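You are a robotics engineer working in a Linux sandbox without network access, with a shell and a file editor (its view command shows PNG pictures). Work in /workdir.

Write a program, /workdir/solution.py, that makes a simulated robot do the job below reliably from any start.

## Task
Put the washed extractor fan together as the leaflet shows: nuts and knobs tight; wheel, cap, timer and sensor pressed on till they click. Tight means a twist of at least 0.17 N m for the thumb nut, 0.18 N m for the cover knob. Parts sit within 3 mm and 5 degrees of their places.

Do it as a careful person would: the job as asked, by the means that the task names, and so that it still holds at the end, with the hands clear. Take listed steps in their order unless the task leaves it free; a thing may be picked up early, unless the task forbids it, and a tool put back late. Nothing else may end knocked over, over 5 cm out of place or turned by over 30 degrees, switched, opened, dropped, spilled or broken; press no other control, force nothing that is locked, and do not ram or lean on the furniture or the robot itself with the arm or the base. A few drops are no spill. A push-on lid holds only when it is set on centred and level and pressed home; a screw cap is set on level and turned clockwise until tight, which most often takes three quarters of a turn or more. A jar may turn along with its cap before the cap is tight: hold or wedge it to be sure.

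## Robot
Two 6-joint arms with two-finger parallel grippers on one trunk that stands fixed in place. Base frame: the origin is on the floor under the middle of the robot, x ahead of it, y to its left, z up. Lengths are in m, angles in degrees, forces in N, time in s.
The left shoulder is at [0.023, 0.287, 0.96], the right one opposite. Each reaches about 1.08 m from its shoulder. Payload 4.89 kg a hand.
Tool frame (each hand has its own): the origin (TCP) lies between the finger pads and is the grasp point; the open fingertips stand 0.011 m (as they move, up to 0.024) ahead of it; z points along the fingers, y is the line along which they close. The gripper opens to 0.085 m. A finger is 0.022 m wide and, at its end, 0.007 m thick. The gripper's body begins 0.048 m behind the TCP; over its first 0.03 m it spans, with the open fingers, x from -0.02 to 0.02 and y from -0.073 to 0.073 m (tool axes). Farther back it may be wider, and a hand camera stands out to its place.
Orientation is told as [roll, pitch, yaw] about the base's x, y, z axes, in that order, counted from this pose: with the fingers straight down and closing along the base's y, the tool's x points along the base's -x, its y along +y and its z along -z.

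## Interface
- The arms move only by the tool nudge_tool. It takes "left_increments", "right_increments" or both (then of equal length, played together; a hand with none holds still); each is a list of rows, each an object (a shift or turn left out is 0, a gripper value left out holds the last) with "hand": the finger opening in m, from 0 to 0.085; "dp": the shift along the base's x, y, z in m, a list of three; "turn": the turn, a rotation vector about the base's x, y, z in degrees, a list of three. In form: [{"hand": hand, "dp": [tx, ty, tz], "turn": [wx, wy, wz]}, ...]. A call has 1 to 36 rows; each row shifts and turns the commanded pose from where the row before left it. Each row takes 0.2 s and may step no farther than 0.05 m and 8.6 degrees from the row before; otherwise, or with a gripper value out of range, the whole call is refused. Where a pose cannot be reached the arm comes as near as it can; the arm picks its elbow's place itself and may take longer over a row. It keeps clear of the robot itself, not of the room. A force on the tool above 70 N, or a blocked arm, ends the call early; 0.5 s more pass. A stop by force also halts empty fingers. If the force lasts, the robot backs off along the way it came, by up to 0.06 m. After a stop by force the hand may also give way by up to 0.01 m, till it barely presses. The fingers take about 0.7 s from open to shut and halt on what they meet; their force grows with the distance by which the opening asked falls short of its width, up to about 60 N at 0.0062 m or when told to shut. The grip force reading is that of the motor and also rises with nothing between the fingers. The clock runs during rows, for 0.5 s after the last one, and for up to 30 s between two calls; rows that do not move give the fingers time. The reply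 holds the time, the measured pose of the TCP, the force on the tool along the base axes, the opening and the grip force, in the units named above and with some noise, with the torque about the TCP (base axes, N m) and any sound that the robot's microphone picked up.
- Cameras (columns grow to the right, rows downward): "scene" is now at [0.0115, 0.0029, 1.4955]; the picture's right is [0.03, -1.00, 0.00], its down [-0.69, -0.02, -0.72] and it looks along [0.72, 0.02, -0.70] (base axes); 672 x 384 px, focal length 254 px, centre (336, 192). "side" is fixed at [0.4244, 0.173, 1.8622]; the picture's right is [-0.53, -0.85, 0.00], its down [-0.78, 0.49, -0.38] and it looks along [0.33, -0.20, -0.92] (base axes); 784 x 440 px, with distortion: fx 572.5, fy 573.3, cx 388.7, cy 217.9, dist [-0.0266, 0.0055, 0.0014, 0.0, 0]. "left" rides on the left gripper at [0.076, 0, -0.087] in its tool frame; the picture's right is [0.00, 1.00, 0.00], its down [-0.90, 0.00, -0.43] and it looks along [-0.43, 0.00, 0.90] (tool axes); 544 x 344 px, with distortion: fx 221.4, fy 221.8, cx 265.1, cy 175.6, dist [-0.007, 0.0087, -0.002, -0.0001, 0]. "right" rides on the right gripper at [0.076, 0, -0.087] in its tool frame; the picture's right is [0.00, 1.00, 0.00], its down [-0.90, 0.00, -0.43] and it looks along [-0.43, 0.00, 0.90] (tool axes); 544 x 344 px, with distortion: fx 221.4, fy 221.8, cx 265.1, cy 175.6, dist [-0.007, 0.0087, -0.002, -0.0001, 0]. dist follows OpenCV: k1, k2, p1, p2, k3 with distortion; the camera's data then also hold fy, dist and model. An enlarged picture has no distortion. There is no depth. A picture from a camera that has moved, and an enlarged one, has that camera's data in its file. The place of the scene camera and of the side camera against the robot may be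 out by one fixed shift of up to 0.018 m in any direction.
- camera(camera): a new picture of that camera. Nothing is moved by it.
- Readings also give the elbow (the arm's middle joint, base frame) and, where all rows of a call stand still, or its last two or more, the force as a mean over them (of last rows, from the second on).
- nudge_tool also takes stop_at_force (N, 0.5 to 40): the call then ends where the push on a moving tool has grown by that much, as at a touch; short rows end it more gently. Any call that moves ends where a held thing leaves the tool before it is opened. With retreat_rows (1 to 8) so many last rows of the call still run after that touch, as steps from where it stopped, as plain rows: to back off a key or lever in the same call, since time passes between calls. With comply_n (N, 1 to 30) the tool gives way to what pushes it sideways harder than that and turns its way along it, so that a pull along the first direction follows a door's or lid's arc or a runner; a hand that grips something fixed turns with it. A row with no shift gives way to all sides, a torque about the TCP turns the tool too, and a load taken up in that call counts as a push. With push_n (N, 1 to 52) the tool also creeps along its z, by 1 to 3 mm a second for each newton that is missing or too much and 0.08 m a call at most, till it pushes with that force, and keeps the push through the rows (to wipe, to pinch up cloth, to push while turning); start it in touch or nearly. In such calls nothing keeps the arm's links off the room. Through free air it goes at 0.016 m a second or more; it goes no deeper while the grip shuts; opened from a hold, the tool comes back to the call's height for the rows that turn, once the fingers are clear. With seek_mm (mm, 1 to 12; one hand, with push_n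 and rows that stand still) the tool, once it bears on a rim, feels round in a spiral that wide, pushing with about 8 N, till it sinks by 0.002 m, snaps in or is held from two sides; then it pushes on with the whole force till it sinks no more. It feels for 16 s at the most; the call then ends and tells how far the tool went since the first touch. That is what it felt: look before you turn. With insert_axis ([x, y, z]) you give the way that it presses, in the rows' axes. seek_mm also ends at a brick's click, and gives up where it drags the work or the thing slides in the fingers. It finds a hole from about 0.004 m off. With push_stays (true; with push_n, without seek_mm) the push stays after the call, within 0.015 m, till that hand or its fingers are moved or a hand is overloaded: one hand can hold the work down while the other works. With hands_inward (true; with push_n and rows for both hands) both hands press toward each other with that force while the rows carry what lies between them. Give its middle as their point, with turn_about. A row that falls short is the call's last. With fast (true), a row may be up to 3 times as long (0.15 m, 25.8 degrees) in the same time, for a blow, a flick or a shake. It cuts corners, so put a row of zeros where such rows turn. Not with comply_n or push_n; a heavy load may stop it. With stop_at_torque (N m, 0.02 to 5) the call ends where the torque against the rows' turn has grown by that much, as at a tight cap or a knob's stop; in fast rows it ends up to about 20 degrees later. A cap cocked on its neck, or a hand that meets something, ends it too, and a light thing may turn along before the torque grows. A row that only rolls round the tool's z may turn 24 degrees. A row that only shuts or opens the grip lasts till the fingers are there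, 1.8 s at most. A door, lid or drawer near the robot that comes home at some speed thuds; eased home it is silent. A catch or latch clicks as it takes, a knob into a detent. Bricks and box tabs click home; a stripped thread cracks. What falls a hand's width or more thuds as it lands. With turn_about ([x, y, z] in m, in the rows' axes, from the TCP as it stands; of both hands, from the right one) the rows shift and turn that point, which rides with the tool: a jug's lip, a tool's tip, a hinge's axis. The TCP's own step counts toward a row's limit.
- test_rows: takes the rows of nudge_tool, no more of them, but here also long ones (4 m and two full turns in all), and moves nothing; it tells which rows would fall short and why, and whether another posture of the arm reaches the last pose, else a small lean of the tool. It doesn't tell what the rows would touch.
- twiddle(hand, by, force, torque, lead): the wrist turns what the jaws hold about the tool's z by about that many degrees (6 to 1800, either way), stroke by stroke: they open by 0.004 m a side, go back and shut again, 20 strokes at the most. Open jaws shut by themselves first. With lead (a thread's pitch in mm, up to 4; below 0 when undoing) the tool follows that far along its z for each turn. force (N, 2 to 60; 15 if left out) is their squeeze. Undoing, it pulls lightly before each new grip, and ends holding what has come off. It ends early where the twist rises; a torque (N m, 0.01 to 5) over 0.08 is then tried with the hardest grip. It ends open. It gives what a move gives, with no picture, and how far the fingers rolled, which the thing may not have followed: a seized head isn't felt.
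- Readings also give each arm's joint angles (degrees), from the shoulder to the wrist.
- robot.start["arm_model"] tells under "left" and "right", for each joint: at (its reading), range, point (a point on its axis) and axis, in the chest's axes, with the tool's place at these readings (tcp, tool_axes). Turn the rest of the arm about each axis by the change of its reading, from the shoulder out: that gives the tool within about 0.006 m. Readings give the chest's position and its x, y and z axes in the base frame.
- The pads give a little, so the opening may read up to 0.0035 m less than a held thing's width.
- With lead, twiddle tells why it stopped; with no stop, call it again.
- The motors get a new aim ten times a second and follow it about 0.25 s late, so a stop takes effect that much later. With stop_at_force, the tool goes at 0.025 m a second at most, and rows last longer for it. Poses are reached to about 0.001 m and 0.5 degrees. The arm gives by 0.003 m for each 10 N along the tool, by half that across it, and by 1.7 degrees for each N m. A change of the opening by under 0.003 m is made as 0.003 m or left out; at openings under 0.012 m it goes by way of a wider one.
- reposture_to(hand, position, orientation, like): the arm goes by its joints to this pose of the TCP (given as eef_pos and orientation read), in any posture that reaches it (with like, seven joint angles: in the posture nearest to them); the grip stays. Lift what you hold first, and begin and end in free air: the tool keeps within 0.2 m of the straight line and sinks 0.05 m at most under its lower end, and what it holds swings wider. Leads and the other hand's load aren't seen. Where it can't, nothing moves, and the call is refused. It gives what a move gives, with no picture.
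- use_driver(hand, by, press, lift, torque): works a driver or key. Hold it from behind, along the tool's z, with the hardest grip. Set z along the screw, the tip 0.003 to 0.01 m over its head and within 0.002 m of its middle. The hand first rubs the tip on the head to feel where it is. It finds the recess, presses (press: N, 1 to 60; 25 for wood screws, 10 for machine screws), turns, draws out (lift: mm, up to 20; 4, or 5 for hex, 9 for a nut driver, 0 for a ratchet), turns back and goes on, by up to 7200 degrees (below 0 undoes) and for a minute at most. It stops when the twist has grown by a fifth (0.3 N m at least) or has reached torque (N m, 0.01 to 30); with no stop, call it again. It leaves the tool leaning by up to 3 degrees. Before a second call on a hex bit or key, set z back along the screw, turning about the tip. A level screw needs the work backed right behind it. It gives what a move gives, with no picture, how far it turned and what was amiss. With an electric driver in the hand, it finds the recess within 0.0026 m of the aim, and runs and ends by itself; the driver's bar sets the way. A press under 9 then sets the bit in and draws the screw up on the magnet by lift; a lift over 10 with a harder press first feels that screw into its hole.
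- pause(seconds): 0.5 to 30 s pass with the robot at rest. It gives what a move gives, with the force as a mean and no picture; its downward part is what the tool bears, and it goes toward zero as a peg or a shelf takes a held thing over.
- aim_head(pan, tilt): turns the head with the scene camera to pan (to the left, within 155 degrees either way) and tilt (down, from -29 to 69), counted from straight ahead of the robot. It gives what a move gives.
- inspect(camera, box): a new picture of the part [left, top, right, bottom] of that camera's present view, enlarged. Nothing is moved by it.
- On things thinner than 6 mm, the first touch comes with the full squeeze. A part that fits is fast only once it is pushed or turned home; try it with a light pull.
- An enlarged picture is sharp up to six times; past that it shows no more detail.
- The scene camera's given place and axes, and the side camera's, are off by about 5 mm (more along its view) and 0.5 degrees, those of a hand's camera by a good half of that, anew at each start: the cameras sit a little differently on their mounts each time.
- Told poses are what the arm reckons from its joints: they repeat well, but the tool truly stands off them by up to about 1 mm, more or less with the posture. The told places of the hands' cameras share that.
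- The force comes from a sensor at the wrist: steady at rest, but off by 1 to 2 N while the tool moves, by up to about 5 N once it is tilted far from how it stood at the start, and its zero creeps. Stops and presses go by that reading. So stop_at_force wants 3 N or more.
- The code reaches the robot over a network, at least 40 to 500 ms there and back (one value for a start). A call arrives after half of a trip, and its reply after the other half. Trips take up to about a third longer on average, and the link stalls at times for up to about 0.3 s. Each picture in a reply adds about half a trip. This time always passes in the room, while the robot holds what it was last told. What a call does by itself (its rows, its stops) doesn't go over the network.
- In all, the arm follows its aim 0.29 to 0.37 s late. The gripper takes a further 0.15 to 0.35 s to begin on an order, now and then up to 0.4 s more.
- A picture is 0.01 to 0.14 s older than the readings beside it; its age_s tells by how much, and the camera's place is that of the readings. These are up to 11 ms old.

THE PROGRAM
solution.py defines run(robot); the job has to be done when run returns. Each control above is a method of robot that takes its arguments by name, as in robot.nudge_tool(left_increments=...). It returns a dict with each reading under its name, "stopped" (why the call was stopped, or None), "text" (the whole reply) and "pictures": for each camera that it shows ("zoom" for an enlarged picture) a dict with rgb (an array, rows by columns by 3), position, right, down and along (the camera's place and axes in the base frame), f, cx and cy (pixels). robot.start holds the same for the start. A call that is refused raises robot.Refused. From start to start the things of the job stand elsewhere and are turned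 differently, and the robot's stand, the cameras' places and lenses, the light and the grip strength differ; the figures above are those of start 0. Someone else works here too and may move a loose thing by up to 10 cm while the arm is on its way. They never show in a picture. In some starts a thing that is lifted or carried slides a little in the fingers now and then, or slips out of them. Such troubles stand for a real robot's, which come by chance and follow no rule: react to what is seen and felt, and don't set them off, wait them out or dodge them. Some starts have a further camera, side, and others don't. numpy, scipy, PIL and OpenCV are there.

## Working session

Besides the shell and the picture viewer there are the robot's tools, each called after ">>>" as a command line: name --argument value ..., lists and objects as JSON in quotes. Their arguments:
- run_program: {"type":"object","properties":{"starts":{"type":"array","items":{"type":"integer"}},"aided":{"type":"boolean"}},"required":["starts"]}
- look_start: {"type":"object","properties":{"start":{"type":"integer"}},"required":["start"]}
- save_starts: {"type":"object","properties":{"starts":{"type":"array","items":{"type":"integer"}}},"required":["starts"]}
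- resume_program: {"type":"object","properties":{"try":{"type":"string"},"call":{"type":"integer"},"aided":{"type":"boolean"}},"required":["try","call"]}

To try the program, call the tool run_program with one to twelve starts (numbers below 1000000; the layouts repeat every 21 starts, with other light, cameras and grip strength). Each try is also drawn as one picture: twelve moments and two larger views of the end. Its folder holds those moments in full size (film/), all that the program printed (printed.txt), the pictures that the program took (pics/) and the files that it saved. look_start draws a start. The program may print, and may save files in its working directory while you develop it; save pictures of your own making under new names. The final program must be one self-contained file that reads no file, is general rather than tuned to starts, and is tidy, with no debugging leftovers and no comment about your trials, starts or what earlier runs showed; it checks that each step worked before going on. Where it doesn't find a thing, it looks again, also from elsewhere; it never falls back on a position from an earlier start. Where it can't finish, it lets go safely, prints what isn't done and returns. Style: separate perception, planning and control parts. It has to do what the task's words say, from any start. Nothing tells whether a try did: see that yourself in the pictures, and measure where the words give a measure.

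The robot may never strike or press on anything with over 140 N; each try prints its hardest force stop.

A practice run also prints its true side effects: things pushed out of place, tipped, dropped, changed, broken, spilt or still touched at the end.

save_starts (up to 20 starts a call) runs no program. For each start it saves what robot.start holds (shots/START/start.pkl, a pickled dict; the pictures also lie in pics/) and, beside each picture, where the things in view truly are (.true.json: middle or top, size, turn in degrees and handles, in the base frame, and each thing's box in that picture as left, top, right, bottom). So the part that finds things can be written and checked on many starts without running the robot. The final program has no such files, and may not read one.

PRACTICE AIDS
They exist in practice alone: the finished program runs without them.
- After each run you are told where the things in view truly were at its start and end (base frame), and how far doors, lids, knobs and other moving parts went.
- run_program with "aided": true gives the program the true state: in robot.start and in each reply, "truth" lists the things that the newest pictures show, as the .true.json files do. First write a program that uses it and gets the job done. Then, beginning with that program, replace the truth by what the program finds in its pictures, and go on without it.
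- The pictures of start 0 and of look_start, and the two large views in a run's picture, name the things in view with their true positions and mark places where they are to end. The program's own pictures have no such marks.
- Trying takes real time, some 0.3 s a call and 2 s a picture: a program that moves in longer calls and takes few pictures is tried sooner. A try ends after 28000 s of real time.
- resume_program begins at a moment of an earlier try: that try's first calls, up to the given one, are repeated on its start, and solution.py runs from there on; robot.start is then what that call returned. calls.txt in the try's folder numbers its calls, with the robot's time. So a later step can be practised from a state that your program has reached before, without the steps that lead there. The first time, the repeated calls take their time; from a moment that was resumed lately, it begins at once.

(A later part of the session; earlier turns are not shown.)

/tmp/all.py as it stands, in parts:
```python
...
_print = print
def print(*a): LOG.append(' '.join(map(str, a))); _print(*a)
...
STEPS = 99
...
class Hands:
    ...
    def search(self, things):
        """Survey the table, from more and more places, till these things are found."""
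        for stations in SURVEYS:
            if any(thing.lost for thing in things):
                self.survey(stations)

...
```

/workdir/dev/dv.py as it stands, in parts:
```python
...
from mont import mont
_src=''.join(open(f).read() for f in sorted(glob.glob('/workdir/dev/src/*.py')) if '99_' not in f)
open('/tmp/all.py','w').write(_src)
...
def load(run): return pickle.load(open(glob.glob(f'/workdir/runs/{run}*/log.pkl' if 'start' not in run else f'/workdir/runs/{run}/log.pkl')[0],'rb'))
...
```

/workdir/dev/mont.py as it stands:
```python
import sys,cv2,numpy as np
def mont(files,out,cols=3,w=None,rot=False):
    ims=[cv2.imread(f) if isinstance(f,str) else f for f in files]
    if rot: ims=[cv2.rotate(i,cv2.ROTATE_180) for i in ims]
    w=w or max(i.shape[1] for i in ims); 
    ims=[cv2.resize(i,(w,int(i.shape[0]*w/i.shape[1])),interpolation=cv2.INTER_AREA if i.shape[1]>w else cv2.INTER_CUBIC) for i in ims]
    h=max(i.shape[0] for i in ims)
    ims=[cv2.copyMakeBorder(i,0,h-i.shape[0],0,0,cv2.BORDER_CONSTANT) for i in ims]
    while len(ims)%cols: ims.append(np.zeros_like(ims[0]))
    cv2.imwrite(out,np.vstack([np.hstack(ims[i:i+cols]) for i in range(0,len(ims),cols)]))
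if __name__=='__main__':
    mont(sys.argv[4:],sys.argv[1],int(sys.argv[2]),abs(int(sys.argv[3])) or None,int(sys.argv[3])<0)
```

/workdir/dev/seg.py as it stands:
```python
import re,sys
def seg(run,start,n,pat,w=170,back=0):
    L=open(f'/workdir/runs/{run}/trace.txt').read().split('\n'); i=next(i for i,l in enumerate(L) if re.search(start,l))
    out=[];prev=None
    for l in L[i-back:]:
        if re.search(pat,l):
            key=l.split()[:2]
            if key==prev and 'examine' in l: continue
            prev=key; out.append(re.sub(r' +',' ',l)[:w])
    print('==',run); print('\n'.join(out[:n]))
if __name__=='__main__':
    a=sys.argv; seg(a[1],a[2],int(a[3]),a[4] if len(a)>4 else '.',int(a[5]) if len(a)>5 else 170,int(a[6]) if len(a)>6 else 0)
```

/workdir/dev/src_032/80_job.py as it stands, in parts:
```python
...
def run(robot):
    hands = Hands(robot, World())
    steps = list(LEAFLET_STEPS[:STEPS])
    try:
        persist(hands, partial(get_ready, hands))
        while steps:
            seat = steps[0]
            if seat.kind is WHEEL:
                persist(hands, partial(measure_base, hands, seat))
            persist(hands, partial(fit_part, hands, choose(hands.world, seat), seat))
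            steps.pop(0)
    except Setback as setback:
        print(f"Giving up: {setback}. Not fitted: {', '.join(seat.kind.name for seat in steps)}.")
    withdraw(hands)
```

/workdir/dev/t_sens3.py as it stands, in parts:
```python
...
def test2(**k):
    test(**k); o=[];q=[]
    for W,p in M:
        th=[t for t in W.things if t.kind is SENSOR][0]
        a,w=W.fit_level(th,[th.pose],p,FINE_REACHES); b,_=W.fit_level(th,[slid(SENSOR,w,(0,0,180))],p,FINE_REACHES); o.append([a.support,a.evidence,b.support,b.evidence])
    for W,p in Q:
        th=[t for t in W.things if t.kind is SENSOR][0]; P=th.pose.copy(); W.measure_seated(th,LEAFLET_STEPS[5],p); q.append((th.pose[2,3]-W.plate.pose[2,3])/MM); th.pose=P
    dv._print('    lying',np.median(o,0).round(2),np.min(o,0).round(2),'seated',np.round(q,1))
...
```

```bash
cd /workdir/dev; cat src/30_edges.py src/35_finding.py; sed -n 83,110p src/22_models.py
```

```text
# ======================================================================================
# Perception: pictures, and fitting shapes to the edges in them
# ======================================================================================

PIXEL_MIDDLE = 0.5
FAINT_EDGE = 0.05


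class Picture:
    """One picture of a hand camera, without distortion, with the hand's state when it was taken."""

    def __init__(self, data, told_position, gap, eye):
        self.f, self.centre = float(data["f"]), np.array([data["cx"], data["cy"]], float)
        self.rgb = np.asarray(data["rgb"])
        self.size = np.array(self.rgb.shape[1::-1])
        if "dist" in data:
            lens = np.array([[self.f, 0, self.centre[0]], [0, data["fy"], self.centre[1]], [0, 0, 1]])
            plain = lens.copy()
            plain[1, 1] = self.f
            source, _ = cv2.initUndistortRectifyMap(lens, np.asarray(data["dist"], float), None, plain,
                                                    self.rgb.shape[1::-1], cv2.CV_32FC2)
            self.rgb = sample(self.rgb, source)
        axes = Rotation.from_matrix(np.array([data["right"], data["down"], data["along"]]).T).as_matrix()
        self.told = pose(told_position, axes @ CAMERA_MOUNT[:3, :3].T)
        self.gripper = gripper_shape(round(gap / MM))
        self.eye = eye
        self._blurred = {}

    @property
    def tool(self):
        return shifted(self.told, self.eye.bias)

    @property
    def camera(self):
        return self.tool @ self.eye.mount

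    def features(self, blur):
        """Log brightness and two colour channels, in which shadows show little."""
        blur = round(blur * 2) / 2
        if blur not in self._blurred:
            log = np.log(cv2.GaussianBlur(self.rgb.astype(np.float32), (0, 0), blur) + 14)
            mix = np.array([[0.33, 0.34, 0.33], [1.2, -1.2, 0], [-0.5, -0.5, 1.0]], np.float32)
            self._blurred[blur] = cv2.transform(log, mix)
        return self._blurred[blur]

    def project(self, points):
        """Pixels of points that are given in the camera's frame."""
        return points[..., :2] / np.maximum(points[..., 2:], 1e-3) * self.f + self.centre - PIXEL_MIDDLE

    def rays(self, pixels):
        flat = (np.asarray(pixels, float) + PIXEL_MIDDLE - self.centre) / self.f
        return np.concatenate([flat, np.ones_like(flat[..., :1])], -1)

    def flattened(self, layers, centre, half, cell):
        """Layers of this picture as they fall on a level square of so many cells each way from a point."""
        cells = np.array([[cell, 0, centre[0] - half * cell], [0, cell, centre[1] - half * cell],
                          [0, 0, centre[2]], [0, 0, 1]])
        lens = np.c_[np.eye(3, 2) * self.f, np.r_[self.centre - PIXEL_MIDDLE, 1]]
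        return cv2.warpPerspective(layers, lens @ inverse(self.camera)[:3] @ cells, (2 * half + 1,) * 2,
                                   flags=cv2.INTER_LINEAR | cv2.WARP_INVERSE_MAP)

    def contains(self, pixels, border=3):
        return ((pixels >= border) & (pixels <= self.size - 1 - border)).all(-1)


def sample(image, pixels):
    flat = pixels.reshape(len(pixels), -1, 2).astype(np.float32)
    values = cv2.remap(image, flat, None, cv2.INTER_LINEAR, borderMode=cv2.BORDER_REPLICATE)
    return values.reshape(*pixels.shape[:-1], -1)


Sight = namedtuple("Sight", "picture shape place screens")
Sight.__doc__ = """A shape in a picture. place(values) gives its pose in the camera;
screens are (shape, pose in the camera, margin) of the other things that may hide it."""


def in_view(sight, in_camera, points):
    """Which of some points of a shape its picture shows."""
    seen = apply(in_camera, points)
    keep = sight.picture.contains(sight.picture.project(seen)) & (seen[:, 2] > 0.02)
    keep[keep] = ~sight.shape.hides(points[keep], inverse(in_camera)[:3, 3])
    for screen, screen_pose, margin in sight.screens:
        into = inverse(screen_pose)
        keep[keep] = ~screen.hides(apply(into, seen[keep]), into[:3, 3], margin)
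    return keep


def visible_wires(sight, in_camera):
    """The wire points in view, with their pixels and the directions across them, and the count of all."""
    picture = sight.picture
    points, tangents = sight.shape.wires(inverse(in_camera)[:3, 3])
    seen = apply(in_camera, points)
    pixels = picture.project(seen)
    along = picture.project(apply(in_camera, points + tangents * MM)) - pixels
    keep = np.linalg.norm(along, axis=1) > 0.15 * MM * picture.f / np.maximum(seen[:, 2], 0.02)
    keep[keep] = in_view(sight, in_camera, points[keep])
    along = unit(along[keep])
    return points[keep], pixels[keep], np.c_[-along[:, 1], along[:, 0]], len(keep)


def lacks_mark(sight, in_camera, radius):
    """Whether a picture shows plain paint where a disc on top of a shape would be in plain view."""
    points = np.outer((0, 2, -2), (radius, 0, 0)) + UP * sight.shape.corners[:, 2].max()
    seen = apply(in_camera, points)
    facing = -unit(seen[0]) @ in_camera[:3, 2]
    if facing * radius * sight.picture.f / seen[0, 2] < 2.5 or facing < 0.2 or not in_view(sight, in_camera, points)[0]:
        return False
    mark, *beside = sample(sight.picture.features(1.5), sight.picture.project(seen)[None])[0]
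    return np.linalg.norm(beside - mark, axis=1).min() < 0.25


def find_edges(picture, pixels, across, reach):
    """For each pixel the offset of the likeliest edge across it, and how clear that edge is (0 to 1)."""
    step = max(0.5, reach / 10)
    blur = max(1.0, step)
    count = int(math.ceil((reach + 1.5) / step)) + 1
    offsets = np.arange(-count, count + 1) * step
    along = np.c_[across[:, 1], -across[:, 0]]
    grid = (pixels[:, None, None] + across[:, None, None] * offsets[:, None, None]
            + along[:, None, None] * (np.array([-2.0, 0.0, 2.0]) * blur)[:, None])
    profile = sample(picture.features(blur), grid).mean(2)
    slope = np.linalg.norm(profile[:, 2:] - profile[:, :-2], axis=2) * (blur + 0.5) / step
    before, middle, after = slope[:, :-2], slope[:, 1:-1], slope[:, 2:]
    clear = middle ** 2 / (middle ** 2 + FAINT_EDGE ** 2)
    offsets = offsets[2:-2]
    merit = np.where((middle > before) & (middle >= after), clear * middle ** 0.3, 0)
    best = np.argmax(merit * np.exp(-1.5 * (offsets / reach) ** 2), 1)
    rows = np.arange(len(pixels))
    low, peak, high = before[rows, best], middle[rows, best], after[rows, best]
    fine = np.clip(0.5 * (low - high) / np.minimum(low - 2 * peak + high, -1e-9), -0.5, 0.5)
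    return offsets[best] + fine * step, np.where(merit[rows, best] > 0, clear[rows, best], 0)


Fit = namedtuple("Fit", "values support share evidence")


def fit_edges(sights, spread, reaches):
    """Find the values for which the shapes' wires lie on the pictures' edges.

    spread tells how far from zero each value is expected, reaches how far (mm) edges are sought
    in each round. The support is the part of the wires in view that found an edge, the share the
    part in view; the evidence counts the wires that found an edge against those that found none.
    """
    spread = np.asarray(spread, float)
    values = np.zeros(len(spread))
    for reach in reaches:
        slopes, misses, clears, scales, total = [], [], [], [], 0
        for sight in sights:
            in_camera = sight.place(values)
            points, pixels, across, count = visible_wires(sight, in_camera)
            total += count
            if len(points) < 5:
                continue
            per_mm = sight.picture.f * MM / np.median(apply(in_camera, points)[:, 2])
            offsets, clear = find_edges(sight.picture, pixels, across, max(1.5, reach * per_mm))
            moved = [sight.picture.project(apply(sight.place(values + nudge), points)) - pixels
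                     for nudge in np.eye(len(values)) * 0.01]
            slopes.append((np.array(moved) * across).sum(2).T / 0.01 / per_mm)
            misses.append(offsets / per_mm)
            clears.append(clear)
            scales.append(np.full(len(points), max(0.35 * reach, 0.5 / per_mm)))
        if not slopes:
            return Fit(values, 0.0, 0.0, 0.0)
        slope, miss, clear, scale = (np.concatenate(part) for part in (slopes, misses, clears, scales))
        change = np.zeros(len(values))
        for _ in range(6):
            weight = clear / (1 + ((miss - slope @ change) / scale) ** 2) ** 2 / (4 * scale) ** 2
            normal = (slope.T * weight) @ slope + np.diag(spread ** -2)
            change = np.linalg.solve(normal, (slope.T * weight) @ miss - values / spread ** 2)
        values = values + change
    support = float(np.mean(clear * np.exp(-0.125 * ((miss - slope @ change) / scale) ** 2)))
    return Fit(values, support, len(miss) / total, (support - 0.4) * len(miss))


# ======================================================================================
# Perception: finding things by their paint and outline
# ======================================================================================

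# log(red / green) and log(blue / green), counted from the table's green
PAINTS = {"table": (0, 0), "grey": (0.13, 0.19), "brown": (0.26, 0.02), "amber": (0.33, -0.62),
          "red": (0.8, 0.1), "blue": (-0.3, 0.5), "green": (-0.45, -0.16)}
DARK = -0.2

Guess = namedtuple("Guess", "score pose shown")


def outline_mask(size, polygons):
    mask = np.zeros((size[1], size[0]), np.uint8)
    for polygon in polygons:
        corners = cv2.convexHull(np.clip(polygon * 8, -1e6, 1e6).round().astype(np.int32))
        cv2.fillConvexPoly(mask, corners, 1, cv2.LINE_8, 3)
    return mask


def grown(mask, by):
    return cv2.dilate(mask, cv2.getStructuringElement(cv2.MORPH_ELLIPSE, (2 * by + 1, 2 * by + 1)))


def large_patches(mask):
    """A mask without its rim, and without the patches that are small beside its largest."""
    _, labels, stats, _ = cv2.connectedComponentsWithStats(cv2.erode(mask.astype(np.uint8), np.ones((7, 7))))
    areas = np.r_[0, stats[1:, cv2.CC_STAT_AREA]]
    return (areas > 0.1 * areas.max())[labels]


def log_colours(picture):
    log = np.log(cv2.GaussianBlur(picture.rgb.astype(np.float32), (0, 0), 0.8) + 8)
    return np.dstack([log[..., 0] - log[..., 1], log[..., 2] - log[..., 1], log.mean(2)])


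def table_colour(picture):
    """The log colour of the table in a picture, or None where too little of it shows."""
    colours = log_colours(picture).reshape(-1, 3)
    green = colours[np.abs(colours[:, 0] + colours[:, 1] + 0.42) < 0.17]
    return np.median(green, 0) if len(green) > 0.08 * len(colours) else None


class PaintMap:
    """The paint of each pixel of a picture, and which pixels known things account for."""

    def __init__(self, picture):
        self.picture = picture
        colours = log_colours(picture) - picture.eye.table
        nearest = np.argmin([np.hypot(colours[..., 0] - r, colours[..., 1] - b) for r, b in PAINTS.values()], 0)
        self.paints = {name: nearest == index for index, name in enumerate(PAINTS)}
        self.paints["dark"] = self.paints["grey"] & (colours[..., 2] < DARK)
        self.paints["grey"] &= ~self.paints["dark"]
        self.table_top = np.argwhere(large_patches(self.paints["table"]))[:, ::-1]
        beyond = grown(outline_mask(picture.size, [self.table_top] if len(self.table_top) else []), 3) == 0
        self.covered = beyond & self.painted(("grey", "brown"))
        self.cover(picture.gripper.hulls, picture.tool, ("grey", "dark", "brown"))

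    def painted(self, paints):
        return np.any([self.paints[name] for name in paints], 0)

    def cover(self, hulls, where, paints, margin=0.004):
        picture = self.picture
        in_camera = inverse(picture.camera) @ where
        hulls = [apply(in_camera, hull) for hull in hulls]
        mask = outline_mask(picture.size, [picture.project(hull) for hull in hulls if hull[:, 2].max() > 0.02])
        distance = max(np.linalg.norm(in_camera[:3, 3]), 0.1)
        self.covered |= grown(mask, 1 + int(margin * picture.f / distance)).astype(bool) & self.painted(paints)

    def layers(self, kind):
        """Per pixel: has the kind's paint, tells against an outline there, and can be judged
        inside an outline and outside it."""
        painted = self.painted(kind.paints)
        against = np.where(painted, 1, 0.5 * ~self.paints["table"]) * ~self.covered
        return np.dstack([painted & ~self.covered, against, ~self.covered, ~(painted & self.covered)]).astype(np.float32)


def patch_middles(paint_maps, kind, centre, span, levels, most):
    """The likeliest middles of a kind's paint and size that is not accounted for, within span of a
    point. Each lies on the one of these levels on which the pictures agree best."""
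    cell = max(min(kind.shape.radius / 6, span / 20), 0.002)
    half, size = int(span / cell) + 1, int(kind.shape.radius / cell) | 1
    owns = [paint_map.layers(kind)[..., 0] for paint_map in paint_maps]
    views = [(paint_map.picture, np.dstack([own, np.ones_like(own)])) for paint_map, own in zip(paint_maps, owns)]
    merits = []
    for level in levels:
        own, count = cv2.split(sum(picture.flattened(layers, (*centre[:2], level), half, cell) for picture, layers in views))
        own = own / np.maximum(count, min(len(views), 2))
        merits.append(cv2.GaussianBlur(own, (0, 0), size / 3) - 0.7 * cv2.GaussianBlur(own, (0, 0), size))
    merit, level = np.max(merits, 0), np.asarray(levels)[np.argmax(merits, 0)]
    rows, columns = np.nonzero((merit == cv2.dilate(merit, np.ones((size, size)))) & (merit > 0.12))
    order = np.argsort(-merit[rows, columns])[:most]
    return np.c_[centre[:2] + (np.c_[columns, rows] - half) * cell, level[rows, columns]][order]


class Search:
    """Slides the outlines of one kind of thing over a picture, flattened onto a level plane."""

    BAND = 4

    def __init__(self, paint_map, kind, floor):
        self.paint_map, self.picture, self.kind, self.floor = paint_map, paint_map.picture, kind, floor
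        self.eye = self.picture.camera[:3, 3]
        self.level = floor + min(kind.shape.middle[2] - kind.shape.corners[:, 2].min(), 0.03)
        self.cell = max(kind.shape.radius / 30, 0.7 * MM)
        self.layers = paint_map.layers(kind)

    def cast(self, points):
        """Where points show on the plane."""
        drop = np.maximum(self.eye[2] - points[:, 2:], 0.25 * (self.eye[2] - self.level))
        return self.eye[:2] + (points[:, :2] - self.eye[:2]) * (self.eye[2] - self.level) / drop

    def slide(self, where, span):
        """The best shift of a pose, by up to span, and how well its outline then matches."""
        middle = apply(where, self.kind.shape.middle)
        polygons = [(self.cast(apply(where, hull)) - middle[:2]) / self.cell for hull in self.kind.shape.hulls]
        corners = np.vstack(polygons)
        centre = np.round((corners.min(0) + corners.max(0)) / 2)
        half, play = int(np.abs(corners - centre).max()) + self.BAND + 2, int(span / self.cell)
        inside = outline_mask((2 * half + 1,) * 2, [polygon - centre + half for polygon in polygons])
        band = grown(inside, self.BAND + 1) - grown(inside, 1)
        spot = np.r_[middle[:2] + centre * self.cell, self.level]
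        own, against, seen, beside = cv2.split(self.picture.flattened(self.layers, spot, half + play, self.cell))

        def share(layer, mask):
            return cv2.matchTemplate(layer, (mask / mask.sum()).astype(np.float32), cv2.TM_CCORR)

        shown = share(seen, inside)
        filled = share(own, inside) / np.maximum(shown, self.kind.shows)
        scores = filled * (1 - (share(against, band) + 0.02) / (share(beside, band) + 0.02))
        _, score, _, at = cv2.minMaxLoc(scores)
        return Guess(score, shifted(where, np.r_[(np.array(at) - play) * self.cell, 0]), shown[play, play])

    def poses_at(self, spot):
        """The poses that match best near a spot, one for each way that the thing may lie."""
        kind, guesses = self.kind, []
        for down in kind.lies:
            tries = [self.slide(kind.resting(down, yaw, np.r_[spot[:2], self.floor]), 0.6 * kind.shape.radius)
                     for yaw in kind.yaws(down, 15)]
            scores = np.array([guess.score for guess in tries])
            peaks = (scores >= np.roll(scores, 1)) & (scores >= np.roll(scores, -1)) & (scores > 0.75 * scores.max())
            guesses += [self.slide(guess.pose, 0.2 * kind.shape.radius) for guess, peak in zip(tries, peaks) if peak]
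        return sorted(guesses, key=lambda guess: -guess.score)

    def find(self, centre, span):
        """For each likely patch within span of a point its poses, the best one first."""
        spots = patch_middles([self.paint_map], self.kind, centre, span, [self.level], 4)
        return list(filter(None, map(self.poses_at, spots)))
FINGER_WIDTH = 22 * MM
WIDEST_GAP = 85 * MM
CAMERA_MOUNT = pose([0.076, 0, -0.087], rot_z(90) @ rot_x(-25.46))


def tip_reach(gap):
    """How far the fingertips stand ahead of the tool's origin."""
    return float(np.interp(gap, [0.025, 0.05, 0.07, WIDEST_GAP], [0.024, 0.021, 0.0165, 0.011]))


@lru_cache(None)
def gripper_shape(gap_mm):
    """Fingers, linkages and palm in the tool's frame."""
    half, tip = gap_mm / 2, tip_reach(gap_mm * MM) / MM
    knuckle = 64 + 9 * gap_mm / 85
    slabs = [(11, [(half, tip), (half + 7, tip), (half + 7, tip - 38), (half, tip - 38)]),
             (11, [(half + 7, tip - 4), (half + 13, tip - 7), (half + 13, tip - 42), (half + 7, tip - 42)]),
             (13.5, [(half + 7, tip - 28), (half + 29, tip - 41), (half + 31, tip - 50), (half, tip - 45)]),
             (13.5, [(half + 18, tip - 46), (half + 31, tip - 46), (knuckle, -58), (knuckle, -78), (40, -78)]),
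             (19.5, [(half, tip - 40), (half + 14, tip - 38), (half + 16, tip - 48), (24, -60), (4, -56)])]
    shape = Shape().solid(rectangle(39, 84), -80, -48)
    for width, outline in slabs:
        for side in (1, -1):
            shape.convex([(x, side * y, z) for y, z in outline for x in (width, -width)])
    return shape
```

```bash
cd /workdir/dev; cat > final.py <<'EOF'
import glob,re,sys,ast
src=''.join(open(f).read() for f in sorted(glob.glob('/workdir/dev/src/*.py')) if not re.search(r'/(01|02|99)_',f))
src='\n'.join(l for l in src.split('\n') if not re.match(r'\s*(for .*: )?trace\(|\s*notes = ',l))
src=src.replace('LEAFLET_STEPS[:STEPS]','LEAFLET_STEPS').rstrip('\n')+'\n'
src=re.sub(r'\n{4,}','\n\n\n',src)
tree=ast.parse(src)
out=sys.argv[1] if len(sys.argv)>1 else '/tmp/final.py'
open(out,'w').write(src)
L=src.split('\n'); print(len(L),'lines')
for i,l in enumerate(L):
    if len(l)>120: print(i+1,len(l),l.strip()[:60])
names=re.findall(r'[A-Za-z_]\w*',src)
import collections; C=collections.Counter(names)
defs=[n.name for n in ast.walk(tree) if isinstance(n,(ast.FunctionDef,ast.ClassDef))]+[t.id for n in tree.body if isinstance(n,ast.Assign) for tt in n.targets for t in ast.walk(tt) if isinstance(t,ast.Name)]+[a.asname or a.name for n in tree.body if isinstance(n,(ast.Import,ast.ImportFrom)) for a in n.names]
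print('used once:',[d for d in defs if C[d]<2])
for f in ast.walk(tree):
    if isinstance(f,ast.FunctionDef):
        st={n.id for n in ast.walk(f) if isinstance(n,ast.Name) and isinstance(n.ctx,ast.Store)}|{a.arg for a in f.args.args}; ld={n.id for n in ast.walk(f) if isinstance(n,ast.Name) and isinstance(n.ctx,ast.Load)}
        if st-ld-{'_','self','cls'}: print('unused in',f.name,st-ld-{'_'})
print('debug words:',[w for w in ('trace','truth','pickle','STEPS]','SHOTS','LOG','time.') if w in src])
EOF
python final.py; grep -B8 -A4 "heard: pop" ../runs/03*/trace.txt | cut -c1-220
```

```text
2259 lines
795 121 return np.dstack([painted & ~self.covered, against, ~self.co
807 125 own, count = cv2.split(sum(picture.flattened(layers, (*centr
1037 122 for paint_map in paint_maps if np.linalg.norm((thing.middle 
1065 122 corners = np.vstack([self.table_corners, camera[:2, 3] + ray
1096 122 for rotation in rotations for depth in ((0, 0.007, 0.014) if
1097 122 guesses = [shifted(guess, UP * max(self.floor - apply(guess,
1101 122 fine = best_fits(fine[:1] + self.fit_free(thing, mix_ups(thi
1145 121 fit, where = best_fits(self.fit(thing, [picture], partial(nu
1479 122 return Transfer(costs[arm, goal, hold], self.arms[arm], hold
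1487 122 roomy = np.array([self.others.under(spots, radius + more) < 
1488 123 merit = 0.1 * roomy.sum(0) + 0.2 * self.world.on_table(spots
1513 126 yield self._cheapest(there + on.min((0, 2), initial=np.inf)[
1532 121 usual, tight = self.pick_costs(Grasps(np.array([best.width])
1561 122 total[able] += 0.1 * self.pose_costs(self.others, arm, pose(
1603 129 costs = self.pose_costs(self.others, arm, np.array([pose(pos
1645 129 clear = np.cumprod((np.minimum(room, self.relief.wrist_above
2023 127 picture = arm.eye.zoom(np.vstack([apply(at, thing.kind.shape
used once: ['run']
debug words: ['time.']
../runs/030_start6/trace.txt-  [188] align [-0.   -0.08] support 0.47 evidence 17.10 bias [0.0458 0.0617 0.1   ]
../runs/030_start6/trace.txt-    [188] right 1525.90 8 {'stop_at_force': 6} [0.7659 0.0166 0.8733] [ 0.1  0.3 29.8] F [-0.3 -0.1  2.3] T -0.01 gap 17.90 stopped in row 8: 
../runs/030_start6/trace.txt-[188] inserted to 1.53 off [-0.17 -0.02]
../runs/030_start6/trace.txt-    [188] left 1544.80 8 {'stop_at_force': 4} [0.7659 0.0165 0.8831] [  0.    0.1 -15. ] F [ 0.1 -0.7 -1. ] T 0.01 gap 0.00 stopped in row 5: 
../runs/030_start6/trace.txt-    [188] left 1546.10 3 {'push_n': 18, 'insert_axis': [0, 0, -1]} [0.7656 0.0164 0.8822] [  0.1  -0.3 -15. ] F [-1.1  1.6 17.6] T 0.01 gap 0.00
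../runs/030_start6/trace.txt-    [188] left 1547.50 3 {'push_n': 26, 'insert_axis': [0, 0, -1]} [0.7656 0.0164 0.8819] [  0.1  -0.4 -15. ] F [-2.9  2.5 24.3] T 0.02 gap 0.00 heard: snap
../runs/030_start6/trace.txt-    [188] left 1549.30 5 {'push_n': 3, 'insert_axis': [0, 0, -1]} [0.7657 0.0165 0.8823] [  0.   0. -15.] F [-0.5  0.1  3.7] T 0.02 gap 0.00
../runs/030_start6/trace.txt-[188] pressed to 1.30 True
../runs/030_start6/trace.txt:    [188] left 1550.60 3  [0.7658 0.0167 0.9093] [  0.    0.1 -15. ] F [-0.2  0.3 -2.1] T -0.01 gap 0.00 heard: pop
../runs/030_start6/trace.txt-  [189] align [0.03 0.04] support 0.26 evidence -63.58 bias [ 0.3504  0.5538 -0.3   ]
../runs/030_start6/trace.txt-  [189] seated cap [-0.28 -0.08 -0.78 -0.36 -0.22 -0.  ] height 2.22 support 0.90 share 0.80
../runs/030_start6/trace.txt-  [192] suspects cap [[0.766, 0.016, 0.853], [0.752, 0.022, 0.883], [0.768, 0.0, 0.883], [0.752, 0.004, 0.823], [0.782, 0.01, 0.823], [0.762, 0.032, 0.823]]
../runs/030_start6/trace.txt-  [192] examine cap [0.7657 0.0161 0.8526] down [-0.0058  0.0069 -1.    ] low 106.48 support 0.93 share 0.80 evidence 161.98
```

```bash
cd /workdir/dev; python seg.py 030_start6 'heard: pop' 70 'DONE|Trying|pressed|seated|SABO|heard|examine|Giving|FAILED' 190 150 | cut -c1-190; python - <<'EOF'
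from dv import *
import dv
L=load('030_start6')
for i in range(170,215):
    if i<len(L):
        dv._print(i,[(t['name'][:9],t['centre'][2],t.get('tilt')) for t in L[i]['truth'] if t['name'] in('shaft cap','blower wheel')])
EOF
```

```text
== 030_start6
 [85] examine wheel [0.7694 0.0117 0.8554] down [ 0.6925 0.0214 -0.7211] low 71.97 support 0.37 share 0.83 evidence -42.70
Trying again: the wheel is nowhere to be seen
 [91] examine wheel [0.7662 0.0164 0.8397] down [ 0.0516 -0.027 -0.9983] low 81.07 support 0.39 share 0.81 evidence -15.13
 [104] examine wheel [0.7657 0.0166 0.8388] down [ 0.0082 0.0119 -0.9999] low 82.14 support 0.40 share 0.81 evidence -3.44
 [115] examine wheel [0.7706 0.0124 0.8543] down [ 0.7086 0.0461 -0.7041] low 70.49 support 0.34 share 0.83 evidence -75.57
Trying again: the wheel is nowhere to be seen
 [121] examine wheel [0.7663 0.0166 0.8392] down [ 0.036 0.0101 -0.9993] low 81.52 support 0.40 share 0.81 evidence -4.21
 [134] examine wheel [0.7652 0.0164 0.8386] down [-0.0464 -0.0083 -0.9989] low 80.45 support 0.39 share 0.81 evidence -15.75
 [145] examine wheel [0.7665 0.0183 0.8522] down [ 0.6523 -0.0055 -0.758 ] low 70.05 support 0.35 share 0.84 evidence -57.31
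Trying again: the wheel is nowhere to be seen
 [151] examine wheel [0.7662 0.0162 0.8393] down [ 0.0311 -0.0281 -0.9991] low 81.36 support 0.41 share 0.81 evidence 11.85
 [164] examine wheel [0.7658 0.0164 0.8388] down [-0.0044 0.0027 -1. ] low 82.60 support 0.39 share 0.81 evidence -10.95
 [175] examine wheel [0.7662 0.016 0.8384] down [ 0.0124 -0.0419 -0.999 ] low 80.38 support 0.39 share 0.81 evidence -15.46
FAILED wheel the wheel is nowhere to be seen
 [178] right 1453.60 16 [ 0.7542 -0.0814 0.9184] [ 0. -0.2 22.1] F [ 0. -0.6 -0.4] T -0.01 gap 0.00 heard: thud
[178] SABOTAGE cap 9 20 [ 0.7549 -0.0812 0.8923]
Trying again: sabotage
 [184] examine cap [ 0.7406 -0.1774 0.7464] down [ 0.0053 -0.003 -1. ] low 0.39 support 0.92 share 0.80 evidence 158.72
 [188] left 1547.50 3 {'push_n': 26, 'insert_axis': [0, 0, -1]} [0.7656 0.0164 0.8819] [ 0.1 -0.4 -15. ] F [-2.9 2.5 24.3] T 0.02 gap 0.00 heard: snap
[188] pressed to 1.30 True
 [188] left 1550.60 3 [0.7658 0.0167 0.9093] [ 0. 0.1 -15. ] F [-0.2 0.3 -2.1] T -0.01 gap 0.00 heard: pop
 [189] seated cap [-0.28 -0.08 -0.78 -0.36 -0.22 -0. ] height 2.22 support 0.90 share 0.80
 [192] examine cap [0.7657 0.0161 0.8526] down [-0.0058 0.0069 -1. ] low 106.48 support 0.93 share 0.80 evidence 161.98
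[192] DONE cap 1.56 1579.40
 [201] left 1699.00 3 {'push_n': 34, 'insert_axis': [0, 0, -1]} [0.8168 0.078 0.822 ] [ -0.1 0. -14.6] F [-9.6 3.7 33.2] T 0.01 gap 0.00 heard: snap
[201] pressed to 0.20 True
 [202] seated sensor [-0.06 0.11 -1.06 -0.32 -0.1 -0.02] height 1.94 support 0.82 share 0.56
[202] DONE sensor 1.94 1705.70
 [210] right 1772.90 3 {'push_n': 34, 'insert_axis': [0, 0, -1]} [ 0.816 -0.0601 0.8041] [0.1 0. 0.3] F [-10.7 -4.5 31.7] T -0.05 gap 35.90 heard: snap
 [211] seated timer [-0.11 0.05 0.59 0.92 -0.07 0.5 ] height 0.59 support 0.96 share 0.76
[211] DONE timer 0.59 1779.20
 [214] right 1798.10 15 [ 0.712 -0.1247 0.954 ] [ 0.1 0.2 10.2] F [-0.5 -0.5 0.4] T -0.02 gap 0.00 heard: thud
[214] SABOTAGE filter 8 22 [ 0.712 -0.1246 0.8915]
Trying again: sabotage
 [220] examine filter [ 0.6104 -0.2615 0.7475] down [-1. -0.0039 0.0052] low 0.30 support 0.83 share 0.74 evidence 435.14
 [230] examine filter [ 0.6507 -0.2202 0.7651] down [ 0.0005 0.0034 -1. ] low -0.05 support 0.82 share 0.74 evidence 413.88
 [235] seated filter [ 0.12 -0.11 0.74 0.22 1.26 0.13] height 0.75 support 0.81 share 0.62
[235] DONE filter 0.75 1967.30
 [238] left 1986.30 18 [0.775 0.1105 1.0182] [ 0.1 -0.1 -87.1] F [-0.1 1. -1.8] T -0.01 gap 0.00 heard: thud
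[238] SABOTAGE cover 11 26 [0.7753 0.11 0.8922]
Trying again: sabotage
 [244] examine cover [0.7838 0.2959 0.7842] down [-0.0273 -0.007 0.9996] low -15.02 support 0.56 share 0.31 evidence 115.11
 [247] examine cover [0.7899 0.2522 0.7991] down [ 0.003 0.0104 -0.9999] low -0.31 support 0.89 share 0.40 evidence 448.20
 [250] seated cover [ 0.22 -0.38 0.44 0.27 0.26 -0.04] height 0.44 support 0.85 share 0.35
[250] DONE cover 0.44 2100.30
 [256] left 2147.50 18 [0.7648 0.092 0.9197] [ 0. 0. -15.2] F [-0.1 1.6 -1.6] T 0.00 gap 0.00 heard: thud, thud, thud
[256] SABOTAGE knob 11 18 [0.7644 0.0921 0.8924]
Trying again: sabotage
 [262] examine knob [0.5631 0.0672 0.756 ] down [0.9691 0.2395 0.0589] low 1.08 support 0.22 share 0.67 evidence -117.92
 [275] examine knob [0.7006 0.6579 0.8642] down [0.9547 0.2624 0.1404] low 108.86 support 0.18 share 0.66 evidence -144.85
Trying again: the knob is nowhere to be seen
 [289] examine knob [0.5705 0.0671 0.7694] down [0.6976 0.1962 0.6891] low 14.05 support 0.31 share 0.64 evidence -58.45
 [292] examine knob [ 0.59 -0.0227 0.8387] down [ 0.6979 0.3741 -0.6107] low 84.38 support 0.50 share 0.24 evidence 24.71
Trying again: the knob is not where it was
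 [310] examine knob [1.1176 0.6621 0.777 ] down [ 0.9866 0.1629 -0.0004] low 22.21 support 0.25 share 0.58 evidence -84.68
Trying again: the knob is nowhere to be seen
FAILED knob the knob is nowhere to be seen
 [342] left 2674.20 18 [0.7334 0.0523 0.9229] [ -0.1 0.3 -18.3] F [ 0.2 1.1 -2.2] T 0.01 gap 0.00 heard: thud
[342] SABOTAGE knob 11 22 [0.7332 0.0523 0.8948]
Trying again: sabotage
 [358] examine knob [0.7032 0.1857 0.7501] down [ 0.0016 0.0008 -1. ] low 0.07 support 0.89 share 0.65 evidence 319.74
 [363] seated knob [ 0.07 0.22 -0.15 -0.11 0.11 0.08] height 5.85 support 0.92 share 0.64
 [364] seated knob [ 0.06 0.19 -3.14 -0.01 0.04 5.06] height -0.14 support 0.93 share 0.64
 [365] seated knob [ 0.04 0.3 -3.12 -0.23 -0.05 -2.65] height -0.12 support 0.93 share 0.64
[365] DONE knob -0.12 2892.70
170 [('blower wh', 0.83, 0), ('shaft cap', 0.746, 0)]
171 [('blower wh', 0.83, 0), ('shaft cap', 0.746, 0)]
172 [('blower wh', 0.83, 0), ('shaft cap', 0.746, 0)]
173 [('blower wh', 0.83, 0), ('shaft cap', 0.746, 0)]
174 [('blower wh', 0.83, 0), ('shaft cap', 0.746, 0)]
175 [('blower wh', 0.83, 0), ('shaft cap', 0.746, 0)]
176 [('blower wh', 0.83, 0), ('shaft cap', 0.746, 0)]
177 [('blower wh', 0.83, 0), ('shaft cap', 0.746, 0)]
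178 [('blower wh', 0.83, 0), ('shaft cap', 0.746, 0)]
179 [('blower wh', 0.83, 0), ('shaft cap', 0.746, 0)]
180 [('blower wh', 0.83, 0), ('shaft cap', 0.746, 0)]
181 [('blower wh', 0.83, 0), ('shaft cap', 0.746, 0)]
182 [('blower wh', 0.83, 0), ('shaft cap', 0.746, 0)]
183 [('blower wh', 0.83, 0), ('shaft cap', 0.746, 0)]
184 [('blower wh', 0.83, 0), ('shaft cap', 0.746, 0)]
185 [('blower wh', 0.83, 0), ('shaft cap', 0.746, 0)]
186 [('blower wh', 0.83, 0), ('shaft cap', 0.746, 0)]
187 [('blower wh', 0.83, 0), ('shaft cap', 0.746, 0)]
188 [('blower wh', 0.83, 0), ('shaft cap', 0.867, 0)]
189 [('blower wh', 0.83, 0), ('shaft cap', 0.853, 0)]
190 [('blower wh', 0.83, 0), ('shaft cap', 0.853, 0)]
191 [('blower wh', 0.83, 0), ('shaft cap', 0.853, 0)]
192 [('blower wh', 0.83, 0), ('shaft cap', 0.853, 0)]
193 [('blower wh', 0.83, 0), ('shaft cap', 0.853, 0)]
194 [('blower wh', 0.83, 0), ('shaft cap', 0.853, 0)]
195 [('blower wh', 0.83, 0), ('shaft cap', 0.853, 0)]
196 [('blower wh', 0.83, 0), ('shaft cap', 0.853, 0)]
197 [('blower wh', 0.83, 0), ('shaft cap', 0.853, 0)]
198 [('blower wh', 0.83, 0), ('shaft cap', 0.853, 0)]
199 [('blower wh', 0.83, 0), ('shaft cap', 0.853, 0)]
200 [('blower wh', 0.83, 0), ('shaft cap', 0.853, 0)]
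201 [('blower wh', 0.83, 0), ('shaft cap', 0.853, 0)]
202 [('blower wh', 0.83, 0), ('shaft cap', 0.853, 0)]
203 [('blower wh', 0.83, 0), ('shaft cap', 0.853, 0)]
204 [('blower wh', 0.83, 0), ('shaft cap', 0.853, 0)]
205 [('blower wh', 0.83, 0), ('shaft cap', 0.853, 0)]
206 [('blower wh', 0.83, 0), ('shaft cap', 0.853, 0)]
207 [('blower wh', 0.83, 0), ('shaft cap', 0.853, 0)]
208 [('blower wh', 0.83, 0), ('shaft cap', 0.853, 0)]
209 [('blower wh', 0.83, 0), ('shaft cap', 0.853, 0)]
210 [('blower wh', 0.83, 0), ('shaft cap', 0.853, 0)]
211 [('blower wh', 0.83, 0), ('shaft cap', 0.853, 0)]
212 [('blower wh', 0.83, 0), ('shaft cap', 0.853, 0)]
213 [('blower wh', 0.83, 0), ('shaft cap', 0.853, 0)]
214 [('blower wh', 0.83, 0), ('shaft cap', 0.853, 0)]
```

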